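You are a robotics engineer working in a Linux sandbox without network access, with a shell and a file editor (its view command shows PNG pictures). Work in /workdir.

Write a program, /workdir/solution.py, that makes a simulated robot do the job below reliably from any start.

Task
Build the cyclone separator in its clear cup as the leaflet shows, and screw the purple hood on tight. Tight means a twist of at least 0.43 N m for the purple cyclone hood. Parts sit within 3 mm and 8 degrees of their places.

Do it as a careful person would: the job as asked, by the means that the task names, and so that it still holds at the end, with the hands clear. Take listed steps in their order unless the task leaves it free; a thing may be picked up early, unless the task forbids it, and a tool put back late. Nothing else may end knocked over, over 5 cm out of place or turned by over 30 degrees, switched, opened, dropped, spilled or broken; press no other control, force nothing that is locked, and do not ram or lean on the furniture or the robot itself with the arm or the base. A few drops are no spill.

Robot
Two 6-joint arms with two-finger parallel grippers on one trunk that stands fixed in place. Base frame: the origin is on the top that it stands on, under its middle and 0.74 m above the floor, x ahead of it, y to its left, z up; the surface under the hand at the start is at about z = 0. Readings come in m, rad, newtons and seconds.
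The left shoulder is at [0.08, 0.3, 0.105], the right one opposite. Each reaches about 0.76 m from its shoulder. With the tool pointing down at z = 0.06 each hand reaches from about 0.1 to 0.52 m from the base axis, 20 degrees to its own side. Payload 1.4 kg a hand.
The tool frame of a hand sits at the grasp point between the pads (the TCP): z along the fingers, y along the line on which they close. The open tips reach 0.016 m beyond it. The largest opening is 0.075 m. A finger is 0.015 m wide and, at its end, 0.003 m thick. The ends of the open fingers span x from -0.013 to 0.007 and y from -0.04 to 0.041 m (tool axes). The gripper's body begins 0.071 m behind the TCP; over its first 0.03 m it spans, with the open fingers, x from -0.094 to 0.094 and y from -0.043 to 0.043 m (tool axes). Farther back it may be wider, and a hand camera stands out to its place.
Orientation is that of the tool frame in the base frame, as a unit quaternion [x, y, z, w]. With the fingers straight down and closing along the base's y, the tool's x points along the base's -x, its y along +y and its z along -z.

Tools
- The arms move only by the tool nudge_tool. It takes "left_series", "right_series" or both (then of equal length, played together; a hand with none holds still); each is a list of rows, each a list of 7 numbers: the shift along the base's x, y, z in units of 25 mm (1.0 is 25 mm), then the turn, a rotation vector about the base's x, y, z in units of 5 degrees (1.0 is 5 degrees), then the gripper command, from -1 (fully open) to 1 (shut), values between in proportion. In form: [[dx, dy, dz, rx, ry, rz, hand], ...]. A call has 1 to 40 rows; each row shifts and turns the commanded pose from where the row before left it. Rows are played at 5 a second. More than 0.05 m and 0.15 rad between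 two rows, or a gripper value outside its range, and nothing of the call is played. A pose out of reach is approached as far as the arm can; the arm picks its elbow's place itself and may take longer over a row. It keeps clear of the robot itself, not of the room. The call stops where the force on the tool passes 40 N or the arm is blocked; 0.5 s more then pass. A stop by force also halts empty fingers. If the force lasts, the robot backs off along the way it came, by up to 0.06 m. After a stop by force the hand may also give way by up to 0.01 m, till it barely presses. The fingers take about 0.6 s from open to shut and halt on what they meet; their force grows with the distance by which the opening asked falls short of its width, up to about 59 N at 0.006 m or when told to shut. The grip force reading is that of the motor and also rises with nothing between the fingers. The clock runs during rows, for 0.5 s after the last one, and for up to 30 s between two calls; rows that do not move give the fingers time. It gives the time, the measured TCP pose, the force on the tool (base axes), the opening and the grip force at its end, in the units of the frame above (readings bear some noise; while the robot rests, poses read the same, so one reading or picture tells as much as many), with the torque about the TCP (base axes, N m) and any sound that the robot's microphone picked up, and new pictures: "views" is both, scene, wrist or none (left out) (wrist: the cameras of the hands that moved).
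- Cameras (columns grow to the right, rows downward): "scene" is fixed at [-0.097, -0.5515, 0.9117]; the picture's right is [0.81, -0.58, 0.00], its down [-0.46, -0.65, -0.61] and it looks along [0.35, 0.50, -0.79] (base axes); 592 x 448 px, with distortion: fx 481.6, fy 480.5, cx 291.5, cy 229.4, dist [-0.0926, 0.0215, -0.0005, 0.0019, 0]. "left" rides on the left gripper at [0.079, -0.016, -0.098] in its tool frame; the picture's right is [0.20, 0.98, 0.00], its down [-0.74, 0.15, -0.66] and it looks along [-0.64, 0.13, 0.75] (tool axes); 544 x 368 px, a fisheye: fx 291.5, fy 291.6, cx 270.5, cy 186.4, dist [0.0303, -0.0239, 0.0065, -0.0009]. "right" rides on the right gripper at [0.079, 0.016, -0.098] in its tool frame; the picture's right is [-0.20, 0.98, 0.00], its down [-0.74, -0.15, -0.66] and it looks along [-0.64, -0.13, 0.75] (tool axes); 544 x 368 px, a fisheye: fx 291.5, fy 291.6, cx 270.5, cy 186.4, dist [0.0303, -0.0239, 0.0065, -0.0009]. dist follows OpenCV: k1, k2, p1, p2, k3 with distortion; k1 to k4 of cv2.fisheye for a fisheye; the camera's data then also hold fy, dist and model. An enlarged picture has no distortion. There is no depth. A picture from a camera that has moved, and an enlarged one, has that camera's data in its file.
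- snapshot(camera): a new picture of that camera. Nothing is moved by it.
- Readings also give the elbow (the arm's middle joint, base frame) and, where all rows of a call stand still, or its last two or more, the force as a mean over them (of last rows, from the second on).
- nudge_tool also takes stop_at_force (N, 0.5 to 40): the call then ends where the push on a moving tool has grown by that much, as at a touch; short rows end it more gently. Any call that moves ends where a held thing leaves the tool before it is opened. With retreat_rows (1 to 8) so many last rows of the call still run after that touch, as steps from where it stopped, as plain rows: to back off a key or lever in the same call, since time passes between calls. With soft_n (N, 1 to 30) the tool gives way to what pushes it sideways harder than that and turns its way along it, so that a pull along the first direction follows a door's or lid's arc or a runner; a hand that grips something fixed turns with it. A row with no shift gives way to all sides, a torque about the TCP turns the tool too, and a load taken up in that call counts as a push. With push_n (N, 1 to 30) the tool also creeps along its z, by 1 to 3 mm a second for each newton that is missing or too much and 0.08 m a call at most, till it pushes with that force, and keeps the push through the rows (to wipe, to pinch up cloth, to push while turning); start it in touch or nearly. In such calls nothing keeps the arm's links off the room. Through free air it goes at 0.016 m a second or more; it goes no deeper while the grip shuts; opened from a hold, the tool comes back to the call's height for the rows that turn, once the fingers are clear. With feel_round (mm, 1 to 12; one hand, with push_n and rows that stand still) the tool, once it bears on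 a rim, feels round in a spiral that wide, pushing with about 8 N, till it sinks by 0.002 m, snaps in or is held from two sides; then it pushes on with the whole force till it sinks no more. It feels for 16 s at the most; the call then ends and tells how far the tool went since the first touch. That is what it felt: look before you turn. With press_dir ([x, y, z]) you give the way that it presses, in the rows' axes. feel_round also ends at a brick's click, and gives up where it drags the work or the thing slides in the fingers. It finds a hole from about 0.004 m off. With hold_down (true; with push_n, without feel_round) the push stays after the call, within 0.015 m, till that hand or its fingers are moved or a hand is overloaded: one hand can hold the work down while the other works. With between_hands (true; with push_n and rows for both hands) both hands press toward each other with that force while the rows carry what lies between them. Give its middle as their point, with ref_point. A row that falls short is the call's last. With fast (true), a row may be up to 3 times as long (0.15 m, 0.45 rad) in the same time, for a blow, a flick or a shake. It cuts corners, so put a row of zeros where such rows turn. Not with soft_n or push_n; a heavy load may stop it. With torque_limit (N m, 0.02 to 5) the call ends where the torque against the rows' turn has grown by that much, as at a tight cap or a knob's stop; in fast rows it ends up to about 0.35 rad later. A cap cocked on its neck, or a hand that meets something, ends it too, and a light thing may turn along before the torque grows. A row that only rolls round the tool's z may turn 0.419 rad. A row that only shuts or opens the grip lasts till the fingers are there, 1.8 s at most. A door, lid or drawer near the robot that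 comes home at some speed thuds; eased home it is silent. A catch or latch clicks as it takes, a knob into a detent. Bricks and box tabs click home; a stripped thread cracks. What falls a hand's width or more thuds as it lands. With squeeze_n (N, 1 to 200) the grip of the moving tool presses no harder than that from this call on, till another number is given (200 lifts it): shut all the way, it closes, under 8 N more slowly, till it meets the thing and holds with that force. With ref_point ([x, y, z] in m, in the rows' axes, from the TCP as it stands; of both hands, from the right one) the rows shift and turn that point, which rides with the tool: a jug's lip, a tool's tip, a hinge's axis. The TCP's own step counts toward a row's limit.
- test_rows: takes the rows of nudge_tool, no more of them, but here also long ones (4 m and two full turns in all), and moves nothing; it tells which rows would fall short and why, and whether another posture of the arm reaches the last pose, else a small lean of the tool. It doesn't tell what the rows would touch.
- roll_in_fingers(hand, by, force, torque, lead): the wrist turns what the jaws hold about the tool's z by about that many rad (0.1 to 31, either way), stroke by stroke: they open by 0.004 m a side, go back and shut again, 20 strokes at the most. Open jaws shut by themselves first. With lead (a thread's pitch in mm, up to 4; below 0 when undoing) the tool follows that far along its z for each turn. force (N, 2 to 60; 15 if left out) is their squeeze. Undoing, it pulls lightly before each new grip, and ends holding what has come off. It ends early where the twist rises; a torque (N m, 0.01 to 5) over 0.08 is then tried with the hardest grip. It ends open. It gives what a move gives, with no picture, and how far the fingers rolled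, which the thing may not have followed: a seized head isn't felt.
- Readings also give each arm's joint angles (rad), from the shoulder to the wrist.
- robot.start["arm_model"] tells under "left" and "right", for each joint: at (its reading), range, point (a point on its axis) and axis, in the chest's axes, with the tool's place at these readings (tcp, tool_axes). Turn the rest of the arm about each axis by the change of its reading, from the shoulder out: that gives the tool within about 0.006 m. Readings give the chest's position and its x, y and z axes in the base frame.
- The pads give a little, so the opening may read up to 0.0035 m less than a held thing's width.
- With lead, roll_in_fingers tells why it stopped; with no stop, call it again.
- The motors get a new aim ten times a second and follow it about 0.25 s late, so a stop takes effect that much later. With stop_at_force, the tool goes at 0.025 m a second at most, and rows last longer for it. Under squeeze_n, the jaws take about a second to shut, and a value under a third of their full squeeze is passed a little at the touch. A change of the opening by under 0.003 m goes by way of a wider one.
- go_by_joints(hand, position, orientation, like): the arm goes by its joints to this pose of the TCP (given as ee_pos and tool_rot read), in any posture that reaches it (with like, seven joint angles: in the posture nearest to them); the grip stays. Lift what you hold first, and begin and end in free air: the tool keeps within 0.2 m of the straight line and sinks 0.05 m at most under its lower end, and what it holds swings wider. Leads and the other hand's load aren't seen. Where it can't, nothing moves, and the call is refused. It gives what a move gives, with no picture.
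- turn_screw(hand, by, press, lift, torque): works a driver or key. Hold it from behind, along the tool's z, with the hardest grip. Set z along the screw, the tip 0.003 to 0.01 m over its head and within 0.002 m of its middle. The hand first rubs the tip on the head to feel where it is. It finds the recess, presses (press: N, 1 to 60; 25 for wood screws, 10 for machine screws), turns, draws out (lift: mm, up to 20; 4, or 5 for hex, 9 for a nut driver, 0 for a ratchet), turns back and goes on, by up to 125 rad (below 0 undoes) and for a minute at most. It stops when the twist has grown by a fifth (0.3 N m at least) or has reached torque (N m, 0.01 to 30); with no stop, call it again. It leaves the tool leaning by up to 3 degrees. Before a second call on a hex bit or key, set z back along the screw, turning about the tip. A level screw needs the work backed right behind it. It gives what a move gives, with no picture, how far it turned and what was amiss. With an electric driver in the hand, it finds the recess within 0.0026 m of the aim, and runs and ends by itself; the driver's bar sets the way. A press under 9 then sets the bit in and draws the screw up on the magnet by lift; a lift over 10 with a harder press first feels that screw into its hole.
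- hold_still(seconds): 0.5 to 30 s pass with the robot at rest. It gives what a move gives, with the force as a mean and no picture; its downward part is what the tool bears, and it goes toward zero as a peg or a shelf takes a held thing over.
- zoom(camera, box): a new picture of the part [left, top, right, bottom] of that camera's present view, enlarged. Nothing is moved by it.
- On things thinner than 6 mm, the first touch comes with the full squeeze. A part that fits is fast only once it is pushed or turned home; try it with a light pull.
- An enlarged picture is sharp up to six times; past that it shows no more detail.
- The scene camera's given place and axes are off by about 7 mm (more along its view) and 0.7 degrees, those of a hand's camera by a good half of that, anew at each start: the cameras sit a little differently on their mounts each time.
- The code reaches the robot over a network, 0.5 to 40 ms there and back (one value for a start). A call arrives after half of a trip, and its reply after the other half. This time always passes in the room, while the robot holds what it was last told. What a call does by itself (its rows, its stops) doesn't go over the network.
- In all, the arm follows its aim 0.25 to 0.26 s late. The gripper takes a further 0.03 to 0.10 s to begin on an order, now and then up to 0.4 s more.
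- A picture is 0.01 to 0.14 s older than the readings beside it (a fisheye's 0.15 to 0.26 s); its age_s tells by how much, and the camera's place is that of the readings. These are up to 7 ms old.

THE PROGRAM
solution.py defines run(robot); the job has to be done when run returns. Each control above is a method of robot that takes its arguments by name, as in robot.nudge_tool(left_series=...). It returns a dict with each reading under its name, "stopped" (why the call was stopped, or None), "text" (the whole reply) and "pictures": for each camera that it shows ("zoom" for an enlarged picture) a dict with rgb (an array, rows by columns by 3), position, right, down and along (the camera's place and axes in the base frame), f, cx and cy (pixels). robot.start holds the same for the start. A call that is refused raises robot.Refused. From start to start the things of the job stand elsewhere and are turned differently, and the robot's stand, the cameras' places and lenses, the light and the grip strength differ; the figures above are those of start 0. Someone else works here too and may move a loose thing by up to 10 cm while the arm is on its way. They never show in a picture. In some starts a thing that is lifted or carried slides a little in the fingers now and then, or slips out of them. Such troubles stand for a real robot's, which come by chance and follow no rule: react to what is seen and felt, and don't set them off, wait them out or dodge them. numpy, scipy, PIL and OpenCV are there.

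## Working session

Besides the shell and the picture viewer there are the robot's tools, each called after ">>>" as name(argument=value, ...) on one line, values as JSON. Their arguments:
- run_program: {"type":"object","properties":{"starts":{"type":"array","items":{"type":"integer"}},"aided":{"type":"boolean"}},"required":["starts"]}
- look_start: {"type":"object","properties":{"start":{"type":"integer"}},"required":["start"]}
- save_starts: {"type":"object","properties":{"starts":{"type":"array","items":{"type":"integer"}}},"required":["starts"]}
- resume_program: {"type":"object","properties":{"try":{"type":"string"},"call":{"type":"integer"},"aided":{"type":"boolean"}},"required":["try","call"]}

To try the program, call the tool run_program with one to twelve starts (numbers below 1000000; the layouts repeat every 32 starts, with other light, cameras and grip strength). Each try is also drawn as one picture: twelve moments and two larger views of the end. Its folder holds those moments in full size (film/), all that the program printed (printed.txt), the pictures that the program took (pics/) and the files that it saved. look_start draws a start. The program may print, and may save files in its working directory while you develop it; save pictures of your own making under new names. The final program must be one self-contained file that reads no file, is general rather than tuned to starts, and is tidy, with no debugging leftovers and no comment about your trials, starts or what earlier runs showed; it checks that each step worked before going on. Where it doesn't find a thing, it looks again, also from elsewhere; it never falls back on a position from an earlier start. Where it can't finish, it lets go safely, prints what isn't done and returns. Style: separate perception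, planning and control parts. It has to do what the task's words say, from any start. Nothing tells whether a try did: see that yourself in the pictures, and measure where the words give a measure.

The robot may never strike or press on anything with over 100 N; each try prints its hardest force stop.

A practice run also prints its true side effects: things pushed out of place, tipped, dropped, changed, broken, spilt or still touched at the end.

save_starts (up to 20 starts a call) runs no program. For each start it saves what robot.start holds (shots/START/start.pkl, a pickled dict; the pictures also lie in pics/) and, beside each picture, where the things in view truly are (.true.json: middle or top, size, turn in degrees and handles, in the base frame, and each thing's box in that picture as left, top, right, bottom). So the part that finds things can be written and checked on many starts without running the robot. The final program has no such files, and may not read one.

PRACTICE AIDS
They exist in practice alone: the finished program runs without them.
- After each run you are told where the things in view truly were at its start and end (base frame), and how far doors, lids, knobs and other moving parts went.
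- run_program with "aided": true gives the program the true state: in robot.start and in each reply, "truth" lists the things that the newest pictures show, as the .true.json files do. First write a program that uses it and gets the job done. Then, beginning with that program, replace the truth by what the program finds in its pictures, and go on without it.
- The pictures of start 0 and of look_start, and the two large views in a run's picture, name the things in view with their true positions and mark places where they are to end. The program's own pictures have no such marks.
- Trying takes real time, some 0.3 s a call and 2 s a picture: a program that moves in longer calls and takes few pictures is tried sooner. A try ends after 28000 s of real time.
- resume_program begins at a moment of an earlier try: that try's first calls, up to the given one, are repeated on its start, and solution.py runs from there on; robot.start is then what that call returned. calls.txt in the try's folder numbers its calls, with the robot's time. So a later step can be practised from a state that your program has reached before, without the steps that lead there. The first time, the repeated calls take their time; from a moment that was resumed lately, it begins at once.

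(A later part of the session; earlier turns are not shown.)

```bash
cd /workdir; cat src/c1_views.py src/c2_finding.py
```

```text
# =============================================================================
# Perception: pictures
# =============================================================================

# Log red/green, log blue/green and log brightness against the table: means, then spreads.
COLOURS = {
    "table": ((0, 0, 0), (0.04, 0.04, 0.45)),
    "grey": ((0.11, -0.05, -0.4), (0.05, 0.06, 0.6)),
    "black": ((0.11, -0.04, -1.2), (0.08, 0.08, 0.45)),
    "charcoal": ((0.16, -0.06, -0.65), (0.06, 0.06, 0.35)),
    "white": ((0.19, -0.13, 0.5), (0.07, 0.07, 0.25)),
    "wood": ((0.39, -0.46, -0.05), (0.08, 0.1, 0.4)),
    "yellow": ((0.4, -1.25, -0.4), (0.12, 0.3, 0.7)),
    "orange": ((0.87, -0.8, -0.3), (0.18, 0.3, 0.5)),
    "blue": ((-0.33, 0.41, -0.35), (0.13, 0.13, 0.4)),
    "purple": ((0.53, 0.57, -0.6), (0.17, 0.2, 0.5)),
}


def tints(rgb):
    red, green, blue = np.moveaxis(np.log(rgb + 6), -1, 0)
    return np.stack([red - green, blue - green, (red + green + blue) / 3], -1)


class Lens:
    """Maps points in a camera's own frame to pixels."""

    def __init__(self, picture):
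        self.height, self.width = picture["rgb"].shape[:2]
        self.focal = np.array([picture["f"], picture.get("fy", picture["f"])])
        self.centre = np.array([picture["cx"], picture["cy"]])
        self.model, self.dist = picture.get("model"), picture.get("dist")

    def pixels(self, points):
        flat, depth = points[..., :2], points[..., 2:]
        if self.model == "fisheye":
            r = norm(flat, axis=-1, keepdims=True) + 1e-12
            angle = np.minimum(np.arctan2(r, depth), 1.6)
            flat = flat / r * angle * np.polyval([*self.dist[::-1], 1], angle ** 2)
        else:
            flat = flat / np.maximum(depth, 1e-4)
            if self.model:
                k1, k2, p1, p2, k3 = self.dist
                x, y = flat[..., :1], flat[..., 1:]
                r2 = x * x + y * y
                flat = (flat * (np.polyval([k3, k2, k1, 1], r2) + 2 * p1 * y + 2 * p2 * x)
                        + r2 * (p2, p1))
        return flat * self.focal + self.centre

    def inside(self, pixels, border=3):
        return ((pixels > border) & (pixels < np.subtract((self.width, self.height), border + 1))
                ).all(-1)

    def box_round(self, points, least):
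        """A square box inside the picture that holds as many of the points as it can."""
        size = np.array([self.width, self.height])
        pixels = np.clip(self.pixels(points), 0, size)
        low, high = pixels.min(0), pixels.max(0)
        half = np.clip((high - low).max() / 2 + 4, least / 2, size.min() / 2)
        middle = np.clip((low + high) / 2, half, size - half)
        return [int(value) for value in (*(middle - half), *(middle + half))]


def reported_pose(picture):
    return frame([picture["right"], picture["down"], picture["along"]], picture["position"])


class View:
    """A picture, its camera's pose, and which of its pixels the robot covers."""

    def __init__(self, picture, pose, covers):
        self.picture, self.lens, self.pose = picture, Lens(picture), pose
        self.covered = np.zeros(picture["rgb"].shape[:2], np.uint8)
        self.table_tint, self.likenesses, self.edges = None, {}, {}
        for balls in covers:
            self.cover(balls)

    def cover(self, balls):
        centres = apply(inv(self.pose), balls[:, :3])
        ahead = centres[:, 2] > balls[:, 3] + 0.01
        if ahead.any():
            sphere = np.vstack([circle(1.08, 8), circle(0.75, 4, 0.75), circle(0.75, 4, -0.75)])
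            outline = self.lens.pixels(centres[ahead, None] + balls[ahead, 3:, None] * sphere)
            hull = cv2.convexHull(np.clip(outline, -9000, 9000).reshape(-1, 2).astype(np.int32))
            cv2.fillConvexPoly(self.covered, hull, 1)
            cv2.polylines(self.covered, [hull], True, 1, 5)

    def project(self, points):
        return self.lens.pixels((points - place(self.pose)) @ self.pose[:3, :3])

    def scale(self, point):
        """Pixels to the metre at that point."""
        return self.lens.focal[0] / norm(point - place(self.pose), axis=-1)

    def index(self, pixels):
        rounded = np.clip(pixels + 0.5, 0, (self.lens.width - 1, self.lens.height - 1)).astype(int)
        return rounded[..., 1], rounded[..., 0]

    def shows(self, points):
        pixels = self.project(points)
        return self.lens.inside(pixels) & (self.covered[self.index(pixels)] == 0)

    def unhidden(self, points, things):
        """Which of the points (n x 3) are in view with none of the things before them."""
        seen, eye = self.shows(points), place(self.pose)
        rays = points - eye
        for thing in things:
            shape, middle = thing.kind.shape, thing.middle - eye
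            along = np.clip(rays @ middle / (rays * rays).sum(1), 0, 1)
            near = seen & (norm(rays * along[:, None] - middle, axis=1) < shape.size)
            if near.any():
                local = apply(inv(thing.pose), np.vstack([eye, points[near]]))
                seen[near] = ~shape.hides(local[1:], local[0])
        return seen

    @cached_property
    def smooth(self):
        return cv2.GaussianBlur(self.picture["rgb"].astype(np.float32), (0, 0), 0.7)

    def measure_table(self, points):
        """The table's tint, taken as that of the bluer among these points; None if few show."""
        points = points[self.shows(points)]
        if len(points) < 100:
            return None
        found = tints(self.smooth[self.index(self.project(points))])
        low, high = np.percentile(found[:, 0], (10, 35))
        return np.median(found[(found[:, 0] >= low) & (found[:, 0] <= high)], 0)

    def likeness(self, colour, points):
        """How much the picture has that colour at the points, and which of them it shows."""
        if colour not in self.likenesses:
            seen = tints(self.smooth[::2, ::2]) - self.table_tint
            like, table = (np.exp(-0.5 * (((seen - mean) / spread) ** 2).sum(-1))
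                           for mean, spread in (COLOURS[colour], COLOURS["table"]))
            self.likenesses[colour] = (like / (like + table + 0.04)).astype(np.float16)
        pixels = self.project(points)
        rows, columns = self.index(pixels)
        shown = self.lens.inside(pixels) & (self.covered[rows, columns] == 0)
        return self.likenesses[colour][rows // 2, columns // 2] * shown, shown

    def coarseness(self, point):
        """By how much the picture is shrunk for a first search round that point."""
        return int(np.clip(round(self.scale(point) / 1300), 2, 6))

    def edge_maps(self, shrink):
        """For twelve directions, how much of an edge lies near each pixel of the shrunk picture."""
        if shrink not in self.edges:
            image = cv2.GaussianBlur(self.smooth, (0, 0), 0.4 * shrink)
            dx, dy = (cv2.Sobel(image, cv2.CV_32F, i, 1 - i) * shrink / 8 for i in (1, 0))
            xx, xy, yy, level = (
                cv2.resize(values.sum(2), None, None, 1 / shrink, 1 / shrink, cv2.INTER_AREA)
                for values in (dx * dx, dx * dy, dy * dy, image / 3))
            strength = (xx + yy) / (level + 40) ** 2
            strength /= strength + 0.08 ** 2
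            angle = np.arctan2(2 * xy, xx - yy) / 2
            maps = []
            for direction in np.arange(12, dtype=np.float32) * np.pi / 12:
                near = cv2.GaussianBlur(strength * np.cos(angle - direction) ** 12, (0, 0), 0.9)
                maps.append(1.5 * (near - 0.7 * cv2.blur(near, (15, 15))))
            self.edges[shrink] = np.array(maps, np.float16)
        return self.edges[shrink]

    def edge_score(self, pixels, normals, shrink):
        """How well each set of pixels lies on edges that run across the normals."""
        direction = np.round(np.arctan2(normals[:, 1], normals[:, 0]) / (np.pi / 12)).astype(int)
        rows, columns = self.index(pixels)
        usable = self.lens.inside(pixels) & (self.covered[rows, columns] == 0)
        maps = self.edge_maps(shrink)
        values = maps[direction % 12, np.minimum(rows // shrink, maps.shape[1] - 1),
                      np.minimum(columns // shrink, maps.shape[2] - 1)]
        return (values * usable).sum(-1, dtype=float)

    def edges_across(self, pixels, normals, width):
        """Offsets along each normal of the four strongest edges, and their strengths."""
        offsets = np.arange(-width - 2, width + 3.0)
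        spots = pixels[:, None] + normals[:, None] * offsets[:, None]
        sideways = normals[:, None, ::-1] * (1.2, -1.2)
        colours = sum(cv2.remap(self.smooth, (spots + k * sideways).astype(np.float32), None,
                                cv2.INTER_CUBIC, borderMode=cv2.BORDER_REPLICATE)
                      for k in (-1, 0, 1)) / 3
        slope = norm(colours[:, 2:] - colours[:, :-2], axis=2)
        before, here, after = slope[:, :-2], slope[:, 1:-1], slope[:, 2:]
        exact = offsets[2:-2] + (before - after) / 2 / np.minimum(before - 2 * here + after, -1e-6)
        contrast = here / (colours[:, 2:-2].mean(2) + 40)
        peak = (here > before) & (here >= after) & (contrast > 0.025)
        strength = peak * contrast ** 2 / (contrast ** 2 + 0.08 ** 2)
        best = np.argsort(-strength, axis=1)[:, :4]
        return np.take_along_axis(exact, best, 1), np.take_along_axis(strength, best, 1)


# =============================================================================
# Perception: laying the shapes' edges on those in the pictures
# =============================================================================

class Outline:
    """The edge points of some things that one view should show."""

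    def __init__(self, view, things, others):
        points, directions = [], []
        for thing in things:
            eye = place(inv(thing.pose) @ view.pose)
            step = min(5 / view.scale(thing.middle), thing.kind.shape.size / 6)
            local, along = thing.kind.shape.edges(eye, max(step, thing.kind.shape.size / 40))
            points.append(apply(thing.pose, local))
            directions.append(along @ thing.pose[:3, :3].T)
        points, directions = np.vstack(points), np.vstack(directions)
        seen = view.unhidden(points, [*things, *others])
        self.view, self.points = view, points[seen]
        self.pixels = view.project(self.points)
        tangents = view.project(self.points + 1e-4 * directions[seen]) - self.pixels
        self.normals = tangents[:, ::-1] * (-1, 1) / (norm(tangents, axis=1, keepdims=True) + 1e-12)

    def search(self, width):
        self.offsets, self.strengths = self.view.edges_across(self.pixels, self.normals, width)

    def compare(self, motion, centre, spread):
        """For each moved point: its distance to an edge, a weight, and a Jacobian row."""
        points = apply(motion, self.points)
        moved = ((self.view.project(points + 1e-5 * np.eye(4, 3, -1)[:, None]) - self.pixels)
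                 * self.normals).sum(-1)
        misses = self.offsets - moved[0][:, None]
        weights = self.strengths * np.exp(-0.5 * (misses / spread) ** 2)
        total = weights.sum(1) + 1e-12
        sure = np.minimum(1, 1.5 * (weights * self.strengths).sum(1) / total)
        slopes = (moved[1:] - moved[0]).T / 1e-5
        return ((weights * misses).sum(1) / total, sure * total / (total + 0.15),
                np.c_[slopes, np.cross(points - centre, slopes)])


@dataclass
class Fit:
    pose: np.ndarray            # where the first of the things turned out to be
    motion: np.ndarray          # what moves them all there
    support: float = 0.0        # the share of their edges that was found
    count: int = 0              # how many edge points were in view
    information: np.ndarray = field(default_factory=lambda: np.zeros((6, 6)))

    @property
    def worth(self):
        return self.support * self.count / (self.count + 20)


def outlines(views, things, others, motion):
    moved = [thing.at(motion @ thing.pose) for thing in things]
    found = (Outline(view, moved, others) for view in views)
    return [outline for outline in found if len(outline.points) >= 8]


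def refine(views, things, others, centre, doubt, motion):
    """Improves a motion of the things; doubt is the covariance of a twist round centre."""
    trust, anchor, first = inv(doubt), shift(*centre), things[0]
    shrink = max(view.coarseness(first.middle) for view in views)
    for width in sorted({3 * shrink, 6, 3}, reverse=True):
        seen, start = outlines(views, things, others, motion), motion
        if not seen:
            return Fit(first.pose, np.eye(4))
        for outline in seen:
            outline.search(width)
        for spread in np.geomspace(width / 2, max(width / 5, 0.7), 4):
            pivot = place(motion @ anchor)
            rows = [outline.compare(motion @ inv(start), pivot, spread) for outline in seen]
            misses, weights, jacobian = map(np.concatenate, zip(*rows))
            weighted = jacobian.T * weights / spread ** 2 / max(1, weights.sum() / 60)
            information = weighted @ jacobian
            pull = weighted @ misses - trust @ gap(motion @ anchor, anchor)
            motion = twist(np.linalg.solve(information + trust, pull), pivot) @ motion
    pose = motion @ first.pose
    if not first.kind.period:
        pose = pose @ rz(-heading(inv(first.pose) @ pose))
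    return Fit(pose, motion, weights.mean(), len(weights), information)


def promising(views, things, others, motions, count):
    """The few distinct motions that put most edges of the things on edges in the views."""
    seen = outlines(views, things, others, np.eye(4))
    if not seen:
        return
    scores, total = np.zeros(len(motions)), sum(len(outline.points) for outline in seen)
    for outline in seen:
        view, step = outline.view, 1 + total * len(motions) // 800000
        shrink = view.coarseness(things[0].middle)
        pixels = view.project(apply(motions, outline.points[::step]))
        scores += step * view.edge_score(pixels, outline.normals[::step], shrink) / (total + 20)
    probe = view.project(apply(motions, outline.points[::len(outline.points) // 8]))
    for _ in range(count):
        best = scores.argmax()
        if np.isfinite(scores[best]):
            yield scores[best], motions[best]
        scores[norm(probe - probe[best], axis=2).max(1) < 3 * shrink] = -np.inf


def align(views, options, others, doubt, trials, centre=None, tries=2):
    """Finds which option (a list of things) matches the views best, and how it must move.

    The trials are twists to start from; they and the doubt are about the centre,
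    or about the middle of an option's first thing.
    """
    starts = []
    for things in options:
        pivot = things[0].middle if centre is None else centre
        starts += [(score, things, pivot, motion) for score, motion
                   in promising(views, things, others, twist(trials, pivot), tries)]
    starts.sort(key=lambda start: -start[0])
    best = Fit(options[0][0].pose, np.eye(4))
    for _, things, pivot, motion in starts[:tries]:
        fit = refine(views, things, others, pivot, doubt, motion)
        if fit.worth > 0.7 * best.worth:
            again = refine(views, things, others, pivot, doubt, fit.motion)
            best = max(best, fit, again, key=lambda fit: fit.worth)
    return best


def doubts(*sigmas, axes=np.eye(4)):
    """The covariance of a twist from six spreads (mm, degrees) along the given axes."""
    root = np.kron(np.eye(2), axes[:3, :3]) * np.array(sigmas) * np.repeat([MM, DEG], 3)
    return root @ root.T


def trial_twists(x=(0,), y=(0,), z=(0,), about_x=(0,), about_y=(0,), about_z=(0,), axes=np.eye(4)):
    """All combinations of shifts (mm) and turns (degrees) along the given axes."""
    steps = np.c_[tuple(grid(x, y, z, about_x, about_y, about_z))] * np.repeat([MM, DEG], 3)
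    return (steps.reshape(-1, 3) @ axes[:3, :3].T).reshape(-1, 6)


# =============================================================================
# Perception: finding and measuring things
# =============================================================================

SURE = 0.55     # the edge support from which a fit is believed
SCENE_CAMERA_DOUBT = doubts(15, 15, 15, 0.8, 0.8, 0.8)
HAND_CAMERA_DOUBT = doubts(30, 30, 30, 6, 6, 6)


def table_points(centre, half_x, half_y, step):
    x, y = grid(centre[0] + span(half_x, step), centre[1] + span(half_y, step))
    return np.c_[x, y, np.zeros(len(x))]


def colour_share(views, thing, others):
    """How much of its colour the views show on the thing, and how much of it they show."""
    points = apply(thing.pose, thing.kind.dabs)
    like, shown = 0.0, 0.0
    for view in views:
        seen = view.unhidden(points, others)
        like += (view.likeness(thing.kind.colour, points)[0] * seen).mean(dtype=float)
        shown += seen.mean()
    return like / (shown + 0.2), shown


def colour_peaks(views, kind, region, taken, lying):
    """Places in the region (centre, half sizes) that have the kind's colour, best first."""
    size, radius = kind.shape.size, kind.shape.radius
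    points = dabs((radius / MM / 2, radius / MM)) if lying else kind.dabs
    places = table_points(*region, np.clip(size / 7, 0.005, 0.02))
    for thing in taken:
        places = places[thing.distance(places + (0, 0, 0.008)) > 0.6 * radius]
    like, shown = np.zeros((2, len(places)))
    for view in views:
        near = view.lens.inside(view.project(places), -40)
        values, seen = view.likeness(kind.colour, places[near, None] + points)
        like[near] += values.mean(1, dtype=float)
        shown[near] += seen.mean(1)
    share = like / (shown + 0.2)
    while len(share) and share.max() > 0.2:
        best = places[share.argmax()]
        yield best
        share[norm(places - best, axis=1) < max(0.35 * size, 0.018)] = 0


def resting_poses(kind, spot, lying):
    """The ways that a thing may rest on the table at the spot."""
    if lying:
        slope, foot = kind.lying
        middle = kind.shape.middle[2]
        return (shift(*spot) @ rz(np.arange(0, 360, 15) * DEG)
                @ shift(-middle * np.sin(slope * DEG), 0, foot * MM) @ ry(slope * DEG))
    yaws = span(np.pi / 2 if kind is STAND else 30 * DEG, 15 * DEG) if kind.period else [0]
    return shift(*spot) @ rz(yaws)


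def best_views(views, thing, others, count=3):
    """The views that show most of the thing, and largest."""
    points = apply(thing.pose, thing.kind.dabs)
    worth = [view.unhidden(points, others).mean() ** 2 * min(view.scale(thing.middle), 1500)
             for view in views]
    return [views[i] for i in np.argsort(worth)[::-1][:count] if worth[i] > 0.3 * max(worth)]


def fit_on_table(views, kind, spot, others, lying):
    """The resting pose near the spot that matches best, and how well (0 to 1)."""
    options = [[Thing(kind, pose)] for pose in resting_poses(kind, spot, lying)]
    reach = np.clip(kind.shape.size / MM * 0.3, 16 if lying else 12, 45)
    shifts = span(reach, max(2, reach / 10))
    turns = span(5, 2.5 if kind.shape.size > 0.08 else 5) if kind.period else (0,)
    best = (0.0, None)
    for view in best_views(views, options[0][0], others):
        fit = align([view], options, others, doubts(30, 30, 1, 0.3, 0.3, 15),
                    trial_twists(shifts, shifts, about_z=turns), tries=3)
        share = colour_share([view], Thing(kind, fit.pose), others)[0]
        score = fit.support * min(1, 0.4 + share) * fit.count / (fit.count + 6)
        best = max(best, (score, fit.pose), key=lambda pair: pair[0])
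        if not 0.3 < score < SURE + 0.1:
            break
    return best


def collide(a, b):
    """Whether two things overlap too much for both to be there."""
    return (a.distance(b.middle[None])[0] < 0.004 * (a.kind is b.kind) - 0.002
            or b.distance(a.middle[None])[0] < -0.002
            or min(a.distance(b.hull).min(), b.distance(a.hull).min()) < -0.009)


def find(views, kind, count, region, others):
    """Up to so many things of the kind on the table, none of them where the others are."""
    found, doubtful = [], []

    def accept(thing):
        if len(found) < count and not any(collide(thing, other) for other in others + found):
            found.append(thing)

    for lying in (False, True) if kind.lying else (False,):
        peaks = colour_peaks(views, kind, region, others + found, lying)
        for spot in itertools.islice(peaks, 2 * count + (3 if lying else 10)):
            if len(found) == count:
                return found
            score, pose = fit_on_table(views, kind, spot, others + found, lying)
            if score > SURE + 0.1:
                accept(Thing(kind, pose))
            elif score > SURE - 0.1:
                doubtful.append((score, Thing(kind, pose)))
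    for _, thing in sorted(doubtful, key=lambda pair: -pair[0]):
        accept(thing)
    return found


def has_left(views, thing, others):
    """Whether the views show the thing's place, and the thing is not there."""
    share, shown = colour_share(views, thing, others)
    return shown > 0.6 and share < 0.2


def measure_loose(view, thing, others):
    """Where a thing on the table appears in a close view."""
    level = tilt(thing.pose) < 45 * DEG
    turns = span(9, 3) if thing.kind.period or not level else (0,)
    shifts = span(14, 1)
    return align([view], [[thing]], others, doubts(15, 15, 3.5, 0.8, 0.8, 10),
                 trial_twists(shifts, shifts, span(6, 3), about_z=turns), tries=4)


def measure_held(view, thing, others, tool):
    """Where a part in the fingers appears; it may have slid and swung between the pads."""
    options = [[thing.at(twist(np.r_[0, 0, 0, tool[:3, 1] * swing], place(tool)) @ thing.pose)]
               for swing in span(16, 8) * DEG]
    trials = trial_twists(span(8, 1), span(3, 1), span(9, 1.5), about_y=span(3, 3), axes=tool)
    near = align([view], [[thing]], others, doubts(3, 2, 3, 2, 3, 2, axes=tool), trials,
                 place(tool))
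    if near.support > SURE + 0.1:
        return near
    far = align([view], options, others, doubts(8, 4, 8, 4, 6, 4, axes=tool), trials,
                place(tool), tries=4)
    return far if far.support > near.support + 0.04 else near


def measure_seated(views, thing, others):
    """Where a part in the assembly appears; it may sit high or askew."""
    turns = span(4, 4)
    trials = trial_twists(span(5, 1), span(5, 1), (-1.5, 0, 1.5, 3, 5, 7), turns, turns)
    return align(views, [[thing]], others, doubts(4, 4, 4, 3, 3, 4), trials, tries=3)


def measure_assembly(view, fixed, others):
    """How far from its believed place the assembly appears in a hand camera's view."""
    shifts = span(6, 0.75)
    fit = align([view], [fixed], others, doubts(2, 2, 2, 0.35, 0.35, 0.35),
                trial_twists(shifts, shifts, span(3, 1.5), axes=view.pose), place(view.pose))
    return fit if fit.support > SURE - 0.1 and fit.count > 25 else Fit(fixed[0].pose, np.eye(4))


def measure_camera(view, jig, reach, doubt):
    """The true pose of a camera whose aim is within reach (degrees) of what is thought."""
    turns = span(reach, max(reach / 20, 0.05))
    trials = trial_twists(z=span(2 * reach, 2 * reach), about_x=turns, about_y=turns,
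                          about_z=span(0.6 * reach, 0.2 * reach), axes=view.pose)
    fit = align([view], [[jig]], [], doubt, trials, place(view.pose), 3)
    return inv(fit.motion) @ view.pose, fit


def measure_tcp(views, mount):
    """Where the grasp point lies in a hand camera's frame, from views of the open fingers."""
    views = [View(view.picture, mount, []) for view in views]
    shifts = span(10, 1)
    fit = align(views, [[Thing(OPEN_FINGERS, np.eye(4))]], [], doubts(5, 5, 5, 0.5, 0.5, 0.5),
                trial_twists(shifts, shifts, span(10, 2)), place(mount))
    return place(inv(mount) @ fit.motion) if fit.support > SURE else None


# =============================================================================
# Perception: calibrating an arm
# =============================================================================

ERROR_SPREAD = np.r_[np.array([0.8, 0.8, 0.8, 3.5, 2, 3]) * DEG, np.array([22, 22, 12]) * MM,
                     np.array([0.5, 0.5, 0.1]) * DEG, [4 * MM] * 3, [0.4 * DEG] * 3]
JOINT_NOISE = np.array([0.14, 0.06, 0.06, 0.1, 0.1, 0.15]) * DEG


def camera_slopes(model, joints):
    """How the camera's pose changes with each of the model's errors."""
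    camera = model.camera(joints)
    return np.stack([gap(model.changed(step).camera(joints), camera) / 1e-5
                     for step in 1e-5 * np.eye(18)], -1)


def sighting_noise(slopes):
    loose = slopes[..., :6] * JOINT_NOISE
    return loose @ loose.swapaxes(-1, -2) + doubts(0.5, 0.5, 0.5, 0.1, 0.1, 0.1)


class Calibration:
    """Fits an arm's errors to the poses at which its camera was seen to be."""

    def __init__(self, model):
        self.model = model
        self.covariance = np.diag(ERROR_SPREAD ** 2)
        self.sightings = []
        self.tcp = None

    @property
    def done(self):
        return len(self.sightings) >= 3 and self.tcp is not None

    def add(self, joints, camera, information):
        self.sightings.append((joints, camera, inv(information + inv(HAND_CAMERA_DOUBT))))
        self.solve()

    def solve(self):
        joints, cameras, covariances = map(np.array, zip(*self.sightings))
        for _ in range(5):
            slopes = camera_slopes(self.model, joints)
            misses = gap(cameras, self.model.camera(joints))
            trust = inv(covariances + sighting_noise(slopes))
            oddness = np.einsum("ni,nij,nj->n", misses, trust, misses)
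            trust /= np.maximum(1, oddness / max(20, 3 * np.median(oddness)))[:, None, None] ** 2
            information = (np.einsum("nia,nij,njb->ab", slopes, trust, slopes)
                           + np.diag(ERROR_SPREAD ** -2))
            pull = (np.einsum("nia,nij,nj->a", slopes, trust, misses)
                    - self.model.errors / ERROR_SPREAD ** 2)
            if self.tcp is not None:
                now = place(inv(self.model.mount))
                slope = np.array([place(inv(self.model.changed(step).mount)) - now
                                  for step in 1e-5 * np.eye(18)]) / 1e-5
                information += slope @ slope.T / (0.5 * MM) ** 2
                pull += slope @ (self.tcp - now) / (0.5 * MM) ** 2
            self.covariance = inv(information)
            self.model = self.model.changed(self.covariance @ pull)

    def doubt(self, joints):
        """The expected error of the camera's aim, in degrees."""
        slopes = camera_slopes(self.model, joints)
        spread = np.diag(slopes @ self.covariance @ slopes.T)
        return np.sqrt(spread[:3].sum() / 0.3 ** 2 + spread[3:].sum()) / DEG

    def gain(self, joints):
        """How much a sighting from each posture would tell."""
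        slopes = camera_slopes(self.model, joints)
        expected = slopes @ self.covariance @ slopes.swapaxes(-1, -2)
        return np.linalg.slogdet(np.eye(6) + expected @ inv(sighting_noise(slopes)))[1]
```

```bash
cd /workdir; cat src/d_planning.py src/e_control.py
```

```text
# =============================================================================
# Planning: clearance and paths
# =============================================================================

ROOMY = 0.05        # clearances above this are all the same
TIGHT = 0.003       # the least clearance that is allowed
BERTH = 0.025       # the clearance wanted on the way
ROW_TIME = 0.2


@dataclass
class Load:
    """A part in the fingers, with its pose in the tool frame."""
    thing: Thing
    pose: np.ndarray


class Space:
    """All that one arm has to keep clear of; the hand also stays above the floor."""

    def __init__(self, model, things, other_arm, floor=0.0):
        self.model, self.things, self.other_arm, self.floor = model, things, other_arm, floor

    def clearance(self, joints, opening, load=None, target=None):
        """The least distance to anything, for each set of joint angles.

        With a target the hand is at work on it: the fingers may touch it, and
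        may come closer to the table and the assembly, which are known best.
        """
        upper, *_, tool = self.model.links(joints)
        fingers = moved_balls(tool, finger_balls(opening))
        links, hand = np.split(arm_balls(self.model, joints), [sum(map(len, LINK_BALLS))], 1)
        if load:
            hull = load.thing.kind.shape.hull
            carried = moved_balls(tool @ load.pose, np.c_[hull, np.zeros(len(hull))])
            hand = np.concatenate([hand, carried], 1)
        leeway = 3 if target else 1
        tips = (fingers[..., 2] - fingers[..., 3]).min(1) - self.floor
        found = [np.where(tips > 0.0015, ROOMY, tips) if target else tips,
                 (hand[..., 2] - hand[..., 3]).min(1) - self.floor]
        for thing in self.things:
            if load and thing is load.thing:
                continue
            found.append(self.to_thing(thing, hand))
            if thing.kind is not ARM_FOOT:
                found.append(self.to_thing(thing, links))
            if thing is not target:
                found.append(self.to_thing(thing, fingers) * (leeway if thing.fixed else 1))
        found.append(self.to_balls(hand, moved_balls(upper, LINK_BALLS[0])))
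        found.append(self.to_balls(np.concatenate([links, hand, fingers[:, ::6]], 1)[:, ::2],
                                   self.other_arm[None]) - 0.02)
        return np.minimum(np.min(found, 0), ROOMY)

    @staticmethod
    def to_thing(thing, balls):
        reach = thing.kind.shape.size + ROOMY + balls[..., 3]
        near = ((balls[..., :3] - thing.middle) ** 2).sum(-1) < reach ** 2
        distance = np.full(near.shape, np.inf)
        if near.any():
            distance[near] = thing.distance(balls[near][:, :3]) - balls[near][:, 3]
        return distance.min(1)

    @staticmethod
    def to_balls(balls, others):
        a, b = balls[..., :3], others[..., :3]
        square = ((a * a).sum(-1)[:, :, None] + (b * b).sum(-1)[:, None]
                  - 2 * a @ b.swapaxes(1, 2))
        return (np.sqrt(np.abs(square)) - balls[..., 3:] - others[:, None, :, 3]).min((1, 2))


def efforts(model, joints):
    """How long each leg between joint angles is, turns counted as metres too."""
    tools = model.tool(joints)
    steps = gap(tools[1:], tools[:-1])
    return np.max([norm(steps[:, :3], axis=1), 0.33 * norm(steps[:, 3:], axis=1),
                   0.25 * np.abs(np.diff(joints, axis=0)).max(1)], 0)


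def timed(model, corners, speed):
    """Joint angles row by row along the corners, starting and ending gently."""
    dense = np.vstack([np.linspace(a, b, 6)[:-1] for a, b in zip(corners, corners[1:])]
                      + [corners[-1]])
    along = np.r_[0, np.cumsum(efforts(model, dense) + 1e-9)]
    count = int(np.ceil(along[-1] / (speed * ROW_TIME)))
    ticks = np.linspace(0, along[-1], 4 * count + 1)
    even = np.c_[tuple(np.interp(ticks, along, column) for column in dense.T)]
    padded = np.pad(even, ((4, 4), (0, 0)), "edge")
    return np.lib.stride_tricks.sliding_window_view(padded, 5, axis=0).mean(-1)[::4]


def raised(model, joints, random, count=150):
    """Joint angles that lift the hand from here, by various amounts and ways."""
    tool = model.tool(joints)
    out = (place(tool) - model.foot) * (1, 1, 0)
    radius = norm(out)
    rise, pull, lean = random.random((3, count, 1))
    steps = np.c_[rise * (0, 0, 0.22) + pull ** 2 * (0.3 - radius) * out / radius,
                  lean ** 2 * np.cross(out / radius, (0, 0, 1)) * 35 * DEG]
    options = model.solve(twist(steps, place(tool)) @ tool)
    return np.vstack([joints, options[joint_room(options) > 0.04]])


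def routes(space, start, end, opening, load=None, berth=BERTH):
    """Collision-free ways between two postures, as lists of corners, best first."""
    random = np.random.default_rng(0)
    first, second = (raised(space.model, joints, random) for joints in (start, end))
    picks = [(0, 0)] + [(random.integers(len(first)) * (random.random() > 0.2),
                         random.integers(len(second)) * (random.random() > 0.2))
                        for _ in range(120)]
    ways = [np.array([start, first[i], second[j], end]) for i, j in dict.fromkeys(picks)]
    lengths = [efforts(space.model, way).sum() for way in ways]
    at_ends = space.clearance(np.array([start, end]), opening, load)
    least = min(TIGHT * berth / BERTH, at_ends.min() - 0.001)
    found = []
    for index in np.argsort(lengths):
        if len(found) > 2 and lengths[index] > sorted(cost for cost, _ in found)[1]:
            break
        clear = space.clearance(timed(space.model, ways[index], 0.06), opening, load)
        if clear.min() > least:
            crowding = np.maximum(1 - clear / berth, 0) ** 2
            found.append((lengths[index] + 0.4 * crowding.sum(), index))
    return [ways[index] for _, index in sorted(found)[:4]]


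def parkings(side):
    """High postures that are turned away from the other arm."""
    outward, radius = np.array([(45, 80, 115, 115), (0.25, 0.25, 0.25, 0.38)])
    return backward(side, shift(*BASE * (1, side, 0)) @ rz(side * outward * DEG)
                    @ shift(radius, 0, 0.28) @ pointing(0, 42 * DEG))


def lookouts(space, count=2500):
    """Assorted postures in which the hand is well clear of everything."""
    low, high = (-110, 0.1, 0.14, -75, -10, -25), (110, 0.5, 0.32, 75, 55, 25)
    azimuth, radius, height, yaw, pitch, roll = np.random.default_rng(0).uniform(
        low, high, (count, 6)).T
    joints = space.model.solve(shift(*space.model.foot) @ rz(azimuth * DEG)
                               @ shift(radius, 0, height)
                               @ pointing(yaw * DEG, pitch * DEG, roll * DEG))
    joints = joints[joint_room(joints) > 0.07]
    return joints[space.clearance(joints, FULL_OPENING) > BERTH]


# =============================================================================
# Planning: which hand grips a part how
# =============================================================================

PITCHES = np.arange(-20, 61, 5) * DEG
SPINS = np.arange(24) * 15 * DEG
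BACK_OFF = shift(z=-0.045)
LOOK_ABOVE = 0.007
LIFT = 0.025
DETOUR_COST = 12.0
STROKE_STEP = 5 * DEG


@dataclass
class Spot:
    """Where a part is to be put, and the heights above it that matter on the way."""
    pose: np.ndarray
    entry: float = 0.005
    clear: float = LIFT
    final: bool = False
    period: float = 0.0

    def above(self, height):
        return shift(z=height) @ self.pose


@dataclass
class Move:
    """One pick and place; the grip is the tool's pose in the part's frame."""
    cost: float
    hand: str
    thing: Thing
    grip: np.ndarray
    spot: Spot
    grip_at_spot: np.ndarray = field(repr=False)


def openings(kind):
    """The fingers' opening before they grip a part, and when they let it go."""
    width = kind.width * MM
    return min(width + 0.024, FULL_OPENING), width + 0.011


def grips(kind):
    """Tool poses in the part's frame: a row for each way to hold it, a column for each spin."""
    pitch, side = grid(PITCHES, (-1, 1) if kind.aside else (0,))
    height = (kind.tips + 5 * np.cos(pitch) + 6.5 * np.abs(np.sin(pitch))) * MM
    ways = shift(0, side * kind.aside * MM, height) @ pointing(0, pitch) @ shift(*-PAD)
    return rz(SPINS) @ ways[:, None]


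def posture_cost(space, tools, opening, load=None, target=None):
    """What speaks against each tool pose: tight room, joint limits, a long reach."""
    joints = space.model.solve(tools)
    room = joint_room(joints)
    valid = room > 0.035
    cost = np.full(room.shape, np.inf)
    if valid.any():
        clear = space.clearance(joints[valid], opening, load, target)
        reach = norm((place(tools[valid]) - space.model.foot)[:, :2], axis=1)
        cost[valid] = np.where(clear > TIGHT, (0.02 / np.clip(clear, TIGHT, 0.02)) ** 2 - 1, np.inf)
        cost[valid] += (np.maximum(0.15 / room[valid] - 1, 0) + ((reach - 0.3) / 0.25) ** 2
                        + (joints[valid][:, 5] / (90 * DEG)) ** 2)
    return cost


def worst_cost(space, stages, opening, target):
    """The highest cost over several stages, each checked only where the earlier ones work."""
    cost = np.zeros(stages[0].shape[:-2])
    for tools in stages:
        cost[joint_room(space.model.solve(tools)) < 0.035] = np.inf
    for tools in stages:
        open_ = np.isfinite(cost)
        cost[open_] = np.maximum(cost[open_], posture_cost(space, tools[open_], opening,
                                                           target=target))
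    return cost


def pick_cost(space, thing, pose, grip):
    tools = pose @ grip
    cost = worst_cost(space, [tools, tools @ BACK_OFF, shift(z=LIFT) @ tools],
                      openings(thing.kind)[0], thing)
    pitch = np.arccos(np.clip(-grip[..., 2, 2], -1, 1)) * np.sign(-grip[..., 2, 0])
    level = np.abs(tools[..., 2, 1]) < np.sin(8 * DEG)
    return np.where(level, cost + ((pitch - 22 * DEG) / (20 * DEG)) ** 2, np.inf)


def over_spot(model, kind, spot, grip):
    """The tool with the part over the assembly, leaning it as little as the reach allows."""
    out = (place(spot.pose) - model.foot) * (1, 1, 0)
    axis = np.cross(out / norm(out), (0, 0, 1))
    tools = None
    for lean in np.array([18, 12, 6, 0]) * DEG:
        part = spot.above(spot.clear + kind.shape.radius * np.sin(lean))
        option = twist(np.r_[0, 0, 0, axis * lean], place(part)) @ part @ grip
        fits = joint_room(model.solve(option)) > 0.06
        tools = option if tools is None else np.where(fits[..., None, None], option, tools)
    return tools


def place_cost(space, thing, spot, grip):
    tools = spot.pose @ grip
    stages = [tools, tools @ BACK_OFF, spot.above(spot.entry + LOOK_ABOVE) @ grip,
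              over_spot(space.model, thing.kind, spot, grip)]
    cost = worst_cost(space, stages, openings(thing.kind)[1], thing)
    return np.where(np.abs(tools[..., 2, 1]) < np.sin(20 * DEG), cost, np.inf)


def spin_to(target, pose, period):
    """The turn about the target's axis that it allows and that is nearest to the pose."""
    spin = heading(inv(target) @ pose)
    return round(spin / period) * period if period else spin


def tool_for(arm, target, period):
    """The tool pose that brings the arm's load to the target with the least turning."""
    return target @ rz(spin_to(target, arm.held.pose, period)) @ inv(arm.load.pose)


def pairings(period):
    """Which spins at the pick (rows) go with which at the place (columns)."""
    if not period:
        return np.zeros((len(SPINS), len(SPINS)))
    return np.where(np.abs(wrap(SPINS[:, None] - SPINS, period)) < DEG, 0, np.inf)


class MovePlanner:
    """Ranks the ways of bringing parts to spots, in the world as it stands."""

    def __init__(self, spaces):
        self.spaces = spaces
        self.known = {}

    def table(self, cost_of, hand, thing, where):
        key = (cost_of, hand, thing if cost_of is pick_cost else thing.kind, id(where))
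            self.known[key] = where, cost_of(self.spaces[hand], thing, where, grips(thing.kind))
        return self.known[key][1]

    def direct(self, thing, spot, start=None, count=12):
        """The best single moves to the spot, from the part's pose or another start."""
        start = thing.pose if start is None else start
        grip = grips(thing.kind)
        moves = []
        for hand in self.spaces:
            picking = self.table(pick_cost, hand, thing, start)
            if np.isfinite(picking).any():
                placing = self.table(place_cost, hand, thing, spot)
                cost = picking[:, :, None] + placing[:, None] + pairings(spot.period)
                best, ends = cost.min(2), cost.argmin(2)
                for index in np.argsort(best, axis=None)[:count]:
                    way, spin = np.unravel_index(index, best.shape)
                    if np.isfinite(best[way, spin]):
                        moves.append(Move(best[way, spin], hand, thing, grip[way, spin], spot,
                                          grip[way, ends[way, spin]]))
        return sorted(moves, key=lambda move: move.cost)

    def cost(self, thing, spot, start=None):
        return min((move.cost for move in self.direct(thing, spot, start, 1)), default=np.inf)

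    def match(self, things, spots):
        """The part and spot to begin with, such that the others remain within reach."""
        costs = np.minimum([[self.cost(thing, spot) for spot in spots] for thing in things], 100)
        return min(((things[i], spots[j]) for i, j in zip(*linear_sum_assignment(costs))),
                   key=lambda pair: self.cost(*pair))

    def moves(self, thing, spot, stopovers):
        """The first moves toward the spot, best first: direct ones, or to a stopover."""
        moves = self.direct(thing, spot)
        if not moves or moves[0].cost > DETOUR_COST + 6:
            for stopover in stopovers():
                first = self.direct(thing, stopover, count=3)
                onward = self.cost(thing, spot, stopover.pose) if first else np.inf
                for move in first:
                    move.cost += onward + DETOUR_COST
                moves += [move for move in first if np.isfinite(move.cost)]
        return sorted(moves, key=lambda move: move.cost)


def screwing_stroke(spaces, hood):
    """The hand and the grips, in clockwise order, of the best stroke on the hood."""
    yaws = -np.arange(72 + 20) * STROKE_STEP
    grip = rz(yaws) @ grips(HOOD)[:, :1]
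    tools = shift(*place(hood.pose)) @ grip
    best = (np.inf, None, None)
    for hand, space in spaces.items():
        stages = [tools, shift(z=0.006) @ tools, tools @ BACK_OFF]
        cost = worst_cost(space, stages, openings(HOOD)[0], hood)
        cost += ((PITCHES[:, None] - 20 * DEG) / (20 * DEG)) ** 2
        for count in (21, 17, 13, 9):
            worst = np.lib.stride_tricks.sliding_window_view(cost, count, axis=1).max(-1)
            way, first = np.unravel_index(worst.argmin(), worst.shape)
            total = worst[way, first] + 100 / count
            if total < best[0]:
                best = (total, hand, grip[way, first:first + count])
    return best[1:]


# =============================================================================
# Control: one arm
# =============================================================================

FRICTION_LAG = np.array([0.3, 0.75, 0.5, 0.45, 0.3, 0.3]) * DEG
BACKLASH = np.array([0.175, 0, 0, 0, 0, 0]) * DEG
TRAVEL, CARRY, APPROACH, INSERT = 0.2, 0.15, 0.06, 0.03     # metres a second
ROW_UNITS = np.repeat([25 * MM, 5 * DEG], 3)
MOST_ROWS = 40


class Link:
    """The robot and its latest readings."""

    def __init__(self, robot):
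        self.robot, self.readings = robot, dict(robot.start)

    def call(self, control, **arguments):
        try:
            reply = getattr(self.robot, control)(**arguments)
        except self.robot.Refused as refusal:
            raise Trouble(f"{control} was refused: {refusal}") from None
        self.readings.update(reply)
        return reply


class Arm:
    """Moves one arm through joint angles, making up for the lag of its soft joints."""

    def __init__(self, link, name):
        self.link, self.name, self.side = link, name, SIDE[name]
        self.aim = self.readout
        self.trend = np.zeros(6, int)                       # the way each joint last turned
        self.lags = np.outer((0, 1, -1), FRICTION_LAG)      # one row for each trend
        self.opening, self.load = FULL_OPENING, None
        self.home, self.parking = self.readout, parkings(self.side)[0]
        camera = reported_pose(link.readings["pictures"][name])
        tool = shift(*self.read("ee_pos"))
        tool[:3, :3] = Rotation.from_quat(self.read("tool_rot")).as_matrix()
        self.calibration = Calibration(ArmModel(self.side, inv(tool) @ camera))

    def read(self, what):
        return np.array(self.link.readings[f"{self.name}_{what}"])

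    @property
    def readout(self):
        return np.delete(self.read("joint angles"), 2)

    @property
    def joints(self):
        return self.readout - self.trend * BACKLASH

    @property
    def model(self):
        return self.calibration.model

    @property
    def tool(self):
        return self.model.tool(self.joints)

    @property
    def width(self):
        return float(self.read("gripper_width"))

    @property
    def held(self):
        """The part in the fingers, where it now is."""
        return self.load.thing.at(self.tool @ self.load.pose)

    def series(self, aims):
        poses = forward(self.side, np.vstack([self.aim, aims]))
        fingers = np.full(len(aims), 1 - 2 * self.opening / FULL_OPENING)
        rows = np.c_[gap(poses[1:], poses[:-1]) / ROW_UNITS, fingers]
        return {f"{self.name}_series": rows.tolist()}

    def reaches(self, postures):
        """Whether the robot itself would let the arm take these postures in turn."""
        return "every row is in reach" in self.link.call("test_rows", **self.series(postures))["text"]

    def play(self, aims, **options):
        aims = np.vstack([self.aim, aims])
        parts = (efforts(self.model, aims) / 0.044).astype(int) + 1
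        aims = np.vstack([np.linspace(a, b, n + 1)[1:] for a, b, n in zip(aims, aims[1:], parts)])
        for first in range(0, len(aims), MOST_ROWS):
            batch = aims[first:first + MOST_ROWS]
            stopped = self.link.call("nudge_tool", **self.series(batch), **options)["stopped"]
            self.aim = self.readout if stopped else batch[-1]
            if stopped:
                raise Trouble(f"the {self.name} arm was stopped: {stopped}")

    def reset_aim(self):
        """Makes the robot's commanded pose the present one, from which rows then count."""
        aim = self.readout
        tool = forward(self.side, aim)
        self.link.call("go_by_joints", hand=self.name, position=place(tool).tolist(),
                       orientation=Rotation.from_matrix(tool[:3, :3]).as_quat().tolist(),
                       like=self.read("joint angles").tolist())
        self.aim = aim

    def follow(self, corners, speed, touching=False):
        """Moves through the joint angles, aiming ahead of each joint that has to turn."""
        reached = self.joints
        aim = self.readout + np.clip(self.aim - self.readout, self.lags[-1], self.lags[1])
        aims, driven, each = [], np.zeros(6, bool), np.arange(6)
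        for joints in timed(self.model, np.vstack([reached, corners]), speed)[1:]:
            ahead = joints - reached
            turns = (np.abs(ahead) > 0.1 * DEG) | (driven & (ahead * self.trend > 0))
            self.trend = np.where(turns, np.sign(ahead), self.trend).astype(int)
            reached, driven = np.where(turns, joints, reached), driven | turns
            aim = np.where(turns, joints + self.trend * BACKLASH + self.lags[self.trend, each], aim)
            aims.append(aim)
        self.play(aims + [aim] * (speed > INSERT))
        if touching:
            return
        if efforts(self.model, np.array([self.joints, corners[-1]]))[0] > 0.016:
            self.reset_aim()
            raise Trouble(f"the {self.name} arm fell short")
        surprise = driven * np.clip(self.aim - self.readout - self.lags[self.trend, each], -DEG, DEG)
        self.lags[self.trend, each] += 0.5 * surprise
        self.lags[-self.trend, each] += 0.2 * surprise

    def straight(self, tools, speed, touching=False):
        """Moves the tool in straight lines through the poses."""
        tools = [self.tool, *tools]
        corners = self.model.solve(np.vstack([line(a, b)[1:] for a, b in zip(tools, tools[1:])]))
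        if joint_room(corners).min() < -0.01:
            raise Trouble(f"the {self.name} arm cannot reach that far")
        self.follow(corners, speed, touching)

    def settle(self, tool, point, tolerance):
        """Corrects the tool till a point on it is within the tolerance, seen from above."""
        for _ in range(3):
            if norm((apply(self.tool, point[None]) - apply(tool, point[None]))[0, :2]) < tolerance:
                break
            self.straight([tool], INSERT)

    def set_fingers(self, opening, **options):
        self.opening = opening
        self.play([self.aim] * 3, **options)

    def holds(self, kind):
        return self.opening == 0 and abs(self.width / MM - kind.width) < min(3.5, 0.7 * kind.width)

    def grip(self, thing):
        self.set_fingers(0.0, squeeze_n=thing.kind.squeeze)
        if not self.holds(thing.kind):
            raise Trouble(f"the fingers closed to {self.width / MM:.0f} mm")
        self.load = Load(thing, inv(self.tool) @ thing.pose)

    def let_go(self, opening):
        """Stops pressing, then opens the fingers."""
        self.play([self.readout])
        self.load = None
        self.set_fingers(opening)


# =============================================================================
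# Control: the hands' ways over the bench
# =============================================================================

TALLEST_PART = 0.11


class Mover:
    """Brings one hand at a time from posture to posture, while the other is parked."""

    def __init__(self, arms, bench):
        self.arms, self.bench, self.active = arms, bench, None

    def space(self, arm, high=False):
        """What the arm has to avoid; high also keeps it above parts that are not known."""
        other, = (other for other in self.arms.values() if other is not arm)
        return Space(arm.model, self.bench.obstacles, arm_balls(other.model, other.parking),
                     TALLEST_PART if high else 0.0)

    def spaces(self):
        return {name: self.space(arm) for name, arm in self.arms.items() if arm.calibration.done}

    def rise(self):
        """Lifts both hands from where they start."""
        for arm in self.arms.values():
            up = shift(z=0.015) @ arm.tool
            leaning = shift(*place(up)[:2], 0.2) @ pointing(0, 25 * DEG)
            arm.follow(arm.model.solve(np.array([up, leaning])), CARRY, touching=True)
            arm.reset_aim()

    def travel(self, arm, end, opening=None):
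        if joint_room(end) < 0:
            raise Trouble(f"the {arm.name} arm cannot reach that far")
        if self.active not in (None, arm):
            self.park(self.active)
        if opening is not None:
            arm.opening = opening
        width = max(arm.opening, arm.width)
        space = self.space(arm, high=bool(self.bench.missing()))
        if space.clearance(np.array([arm.joints, end]), width, arm.load).min() < TIGHT:
            space = self.space(arm)
        for way in routes(space, arm.joints, end, width, arm.load):
            if arm.reaches(timed(arm.model, way, 0.4)[1:]):
                self.active = arm
                arm.follow(way[1:], CARRY if arm.load else TRAVEL)
                return
        raise Trouble(f"no free way was found for the {arm.name} arm")

    def park(self, arm):
        if np.abs(arm.joints - arm.parking).max() > 3 * DEG:
            self.travel(arm, arm.parking)
        self.active = None

    def back_off(self, arm):
        """Draws the hand back along its fingers, or else upward, as far as it can."""
        tools = np.array([arm.tool @ BACK_OFF, shift(z=0.045) @ arm.tool, shift(z=0.02) @ arm.tool])
        for tool in tools[joint_room(arm.model.solve(tools)) > 0][:1]:
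            arm.straight([tool], APPROACH)
```

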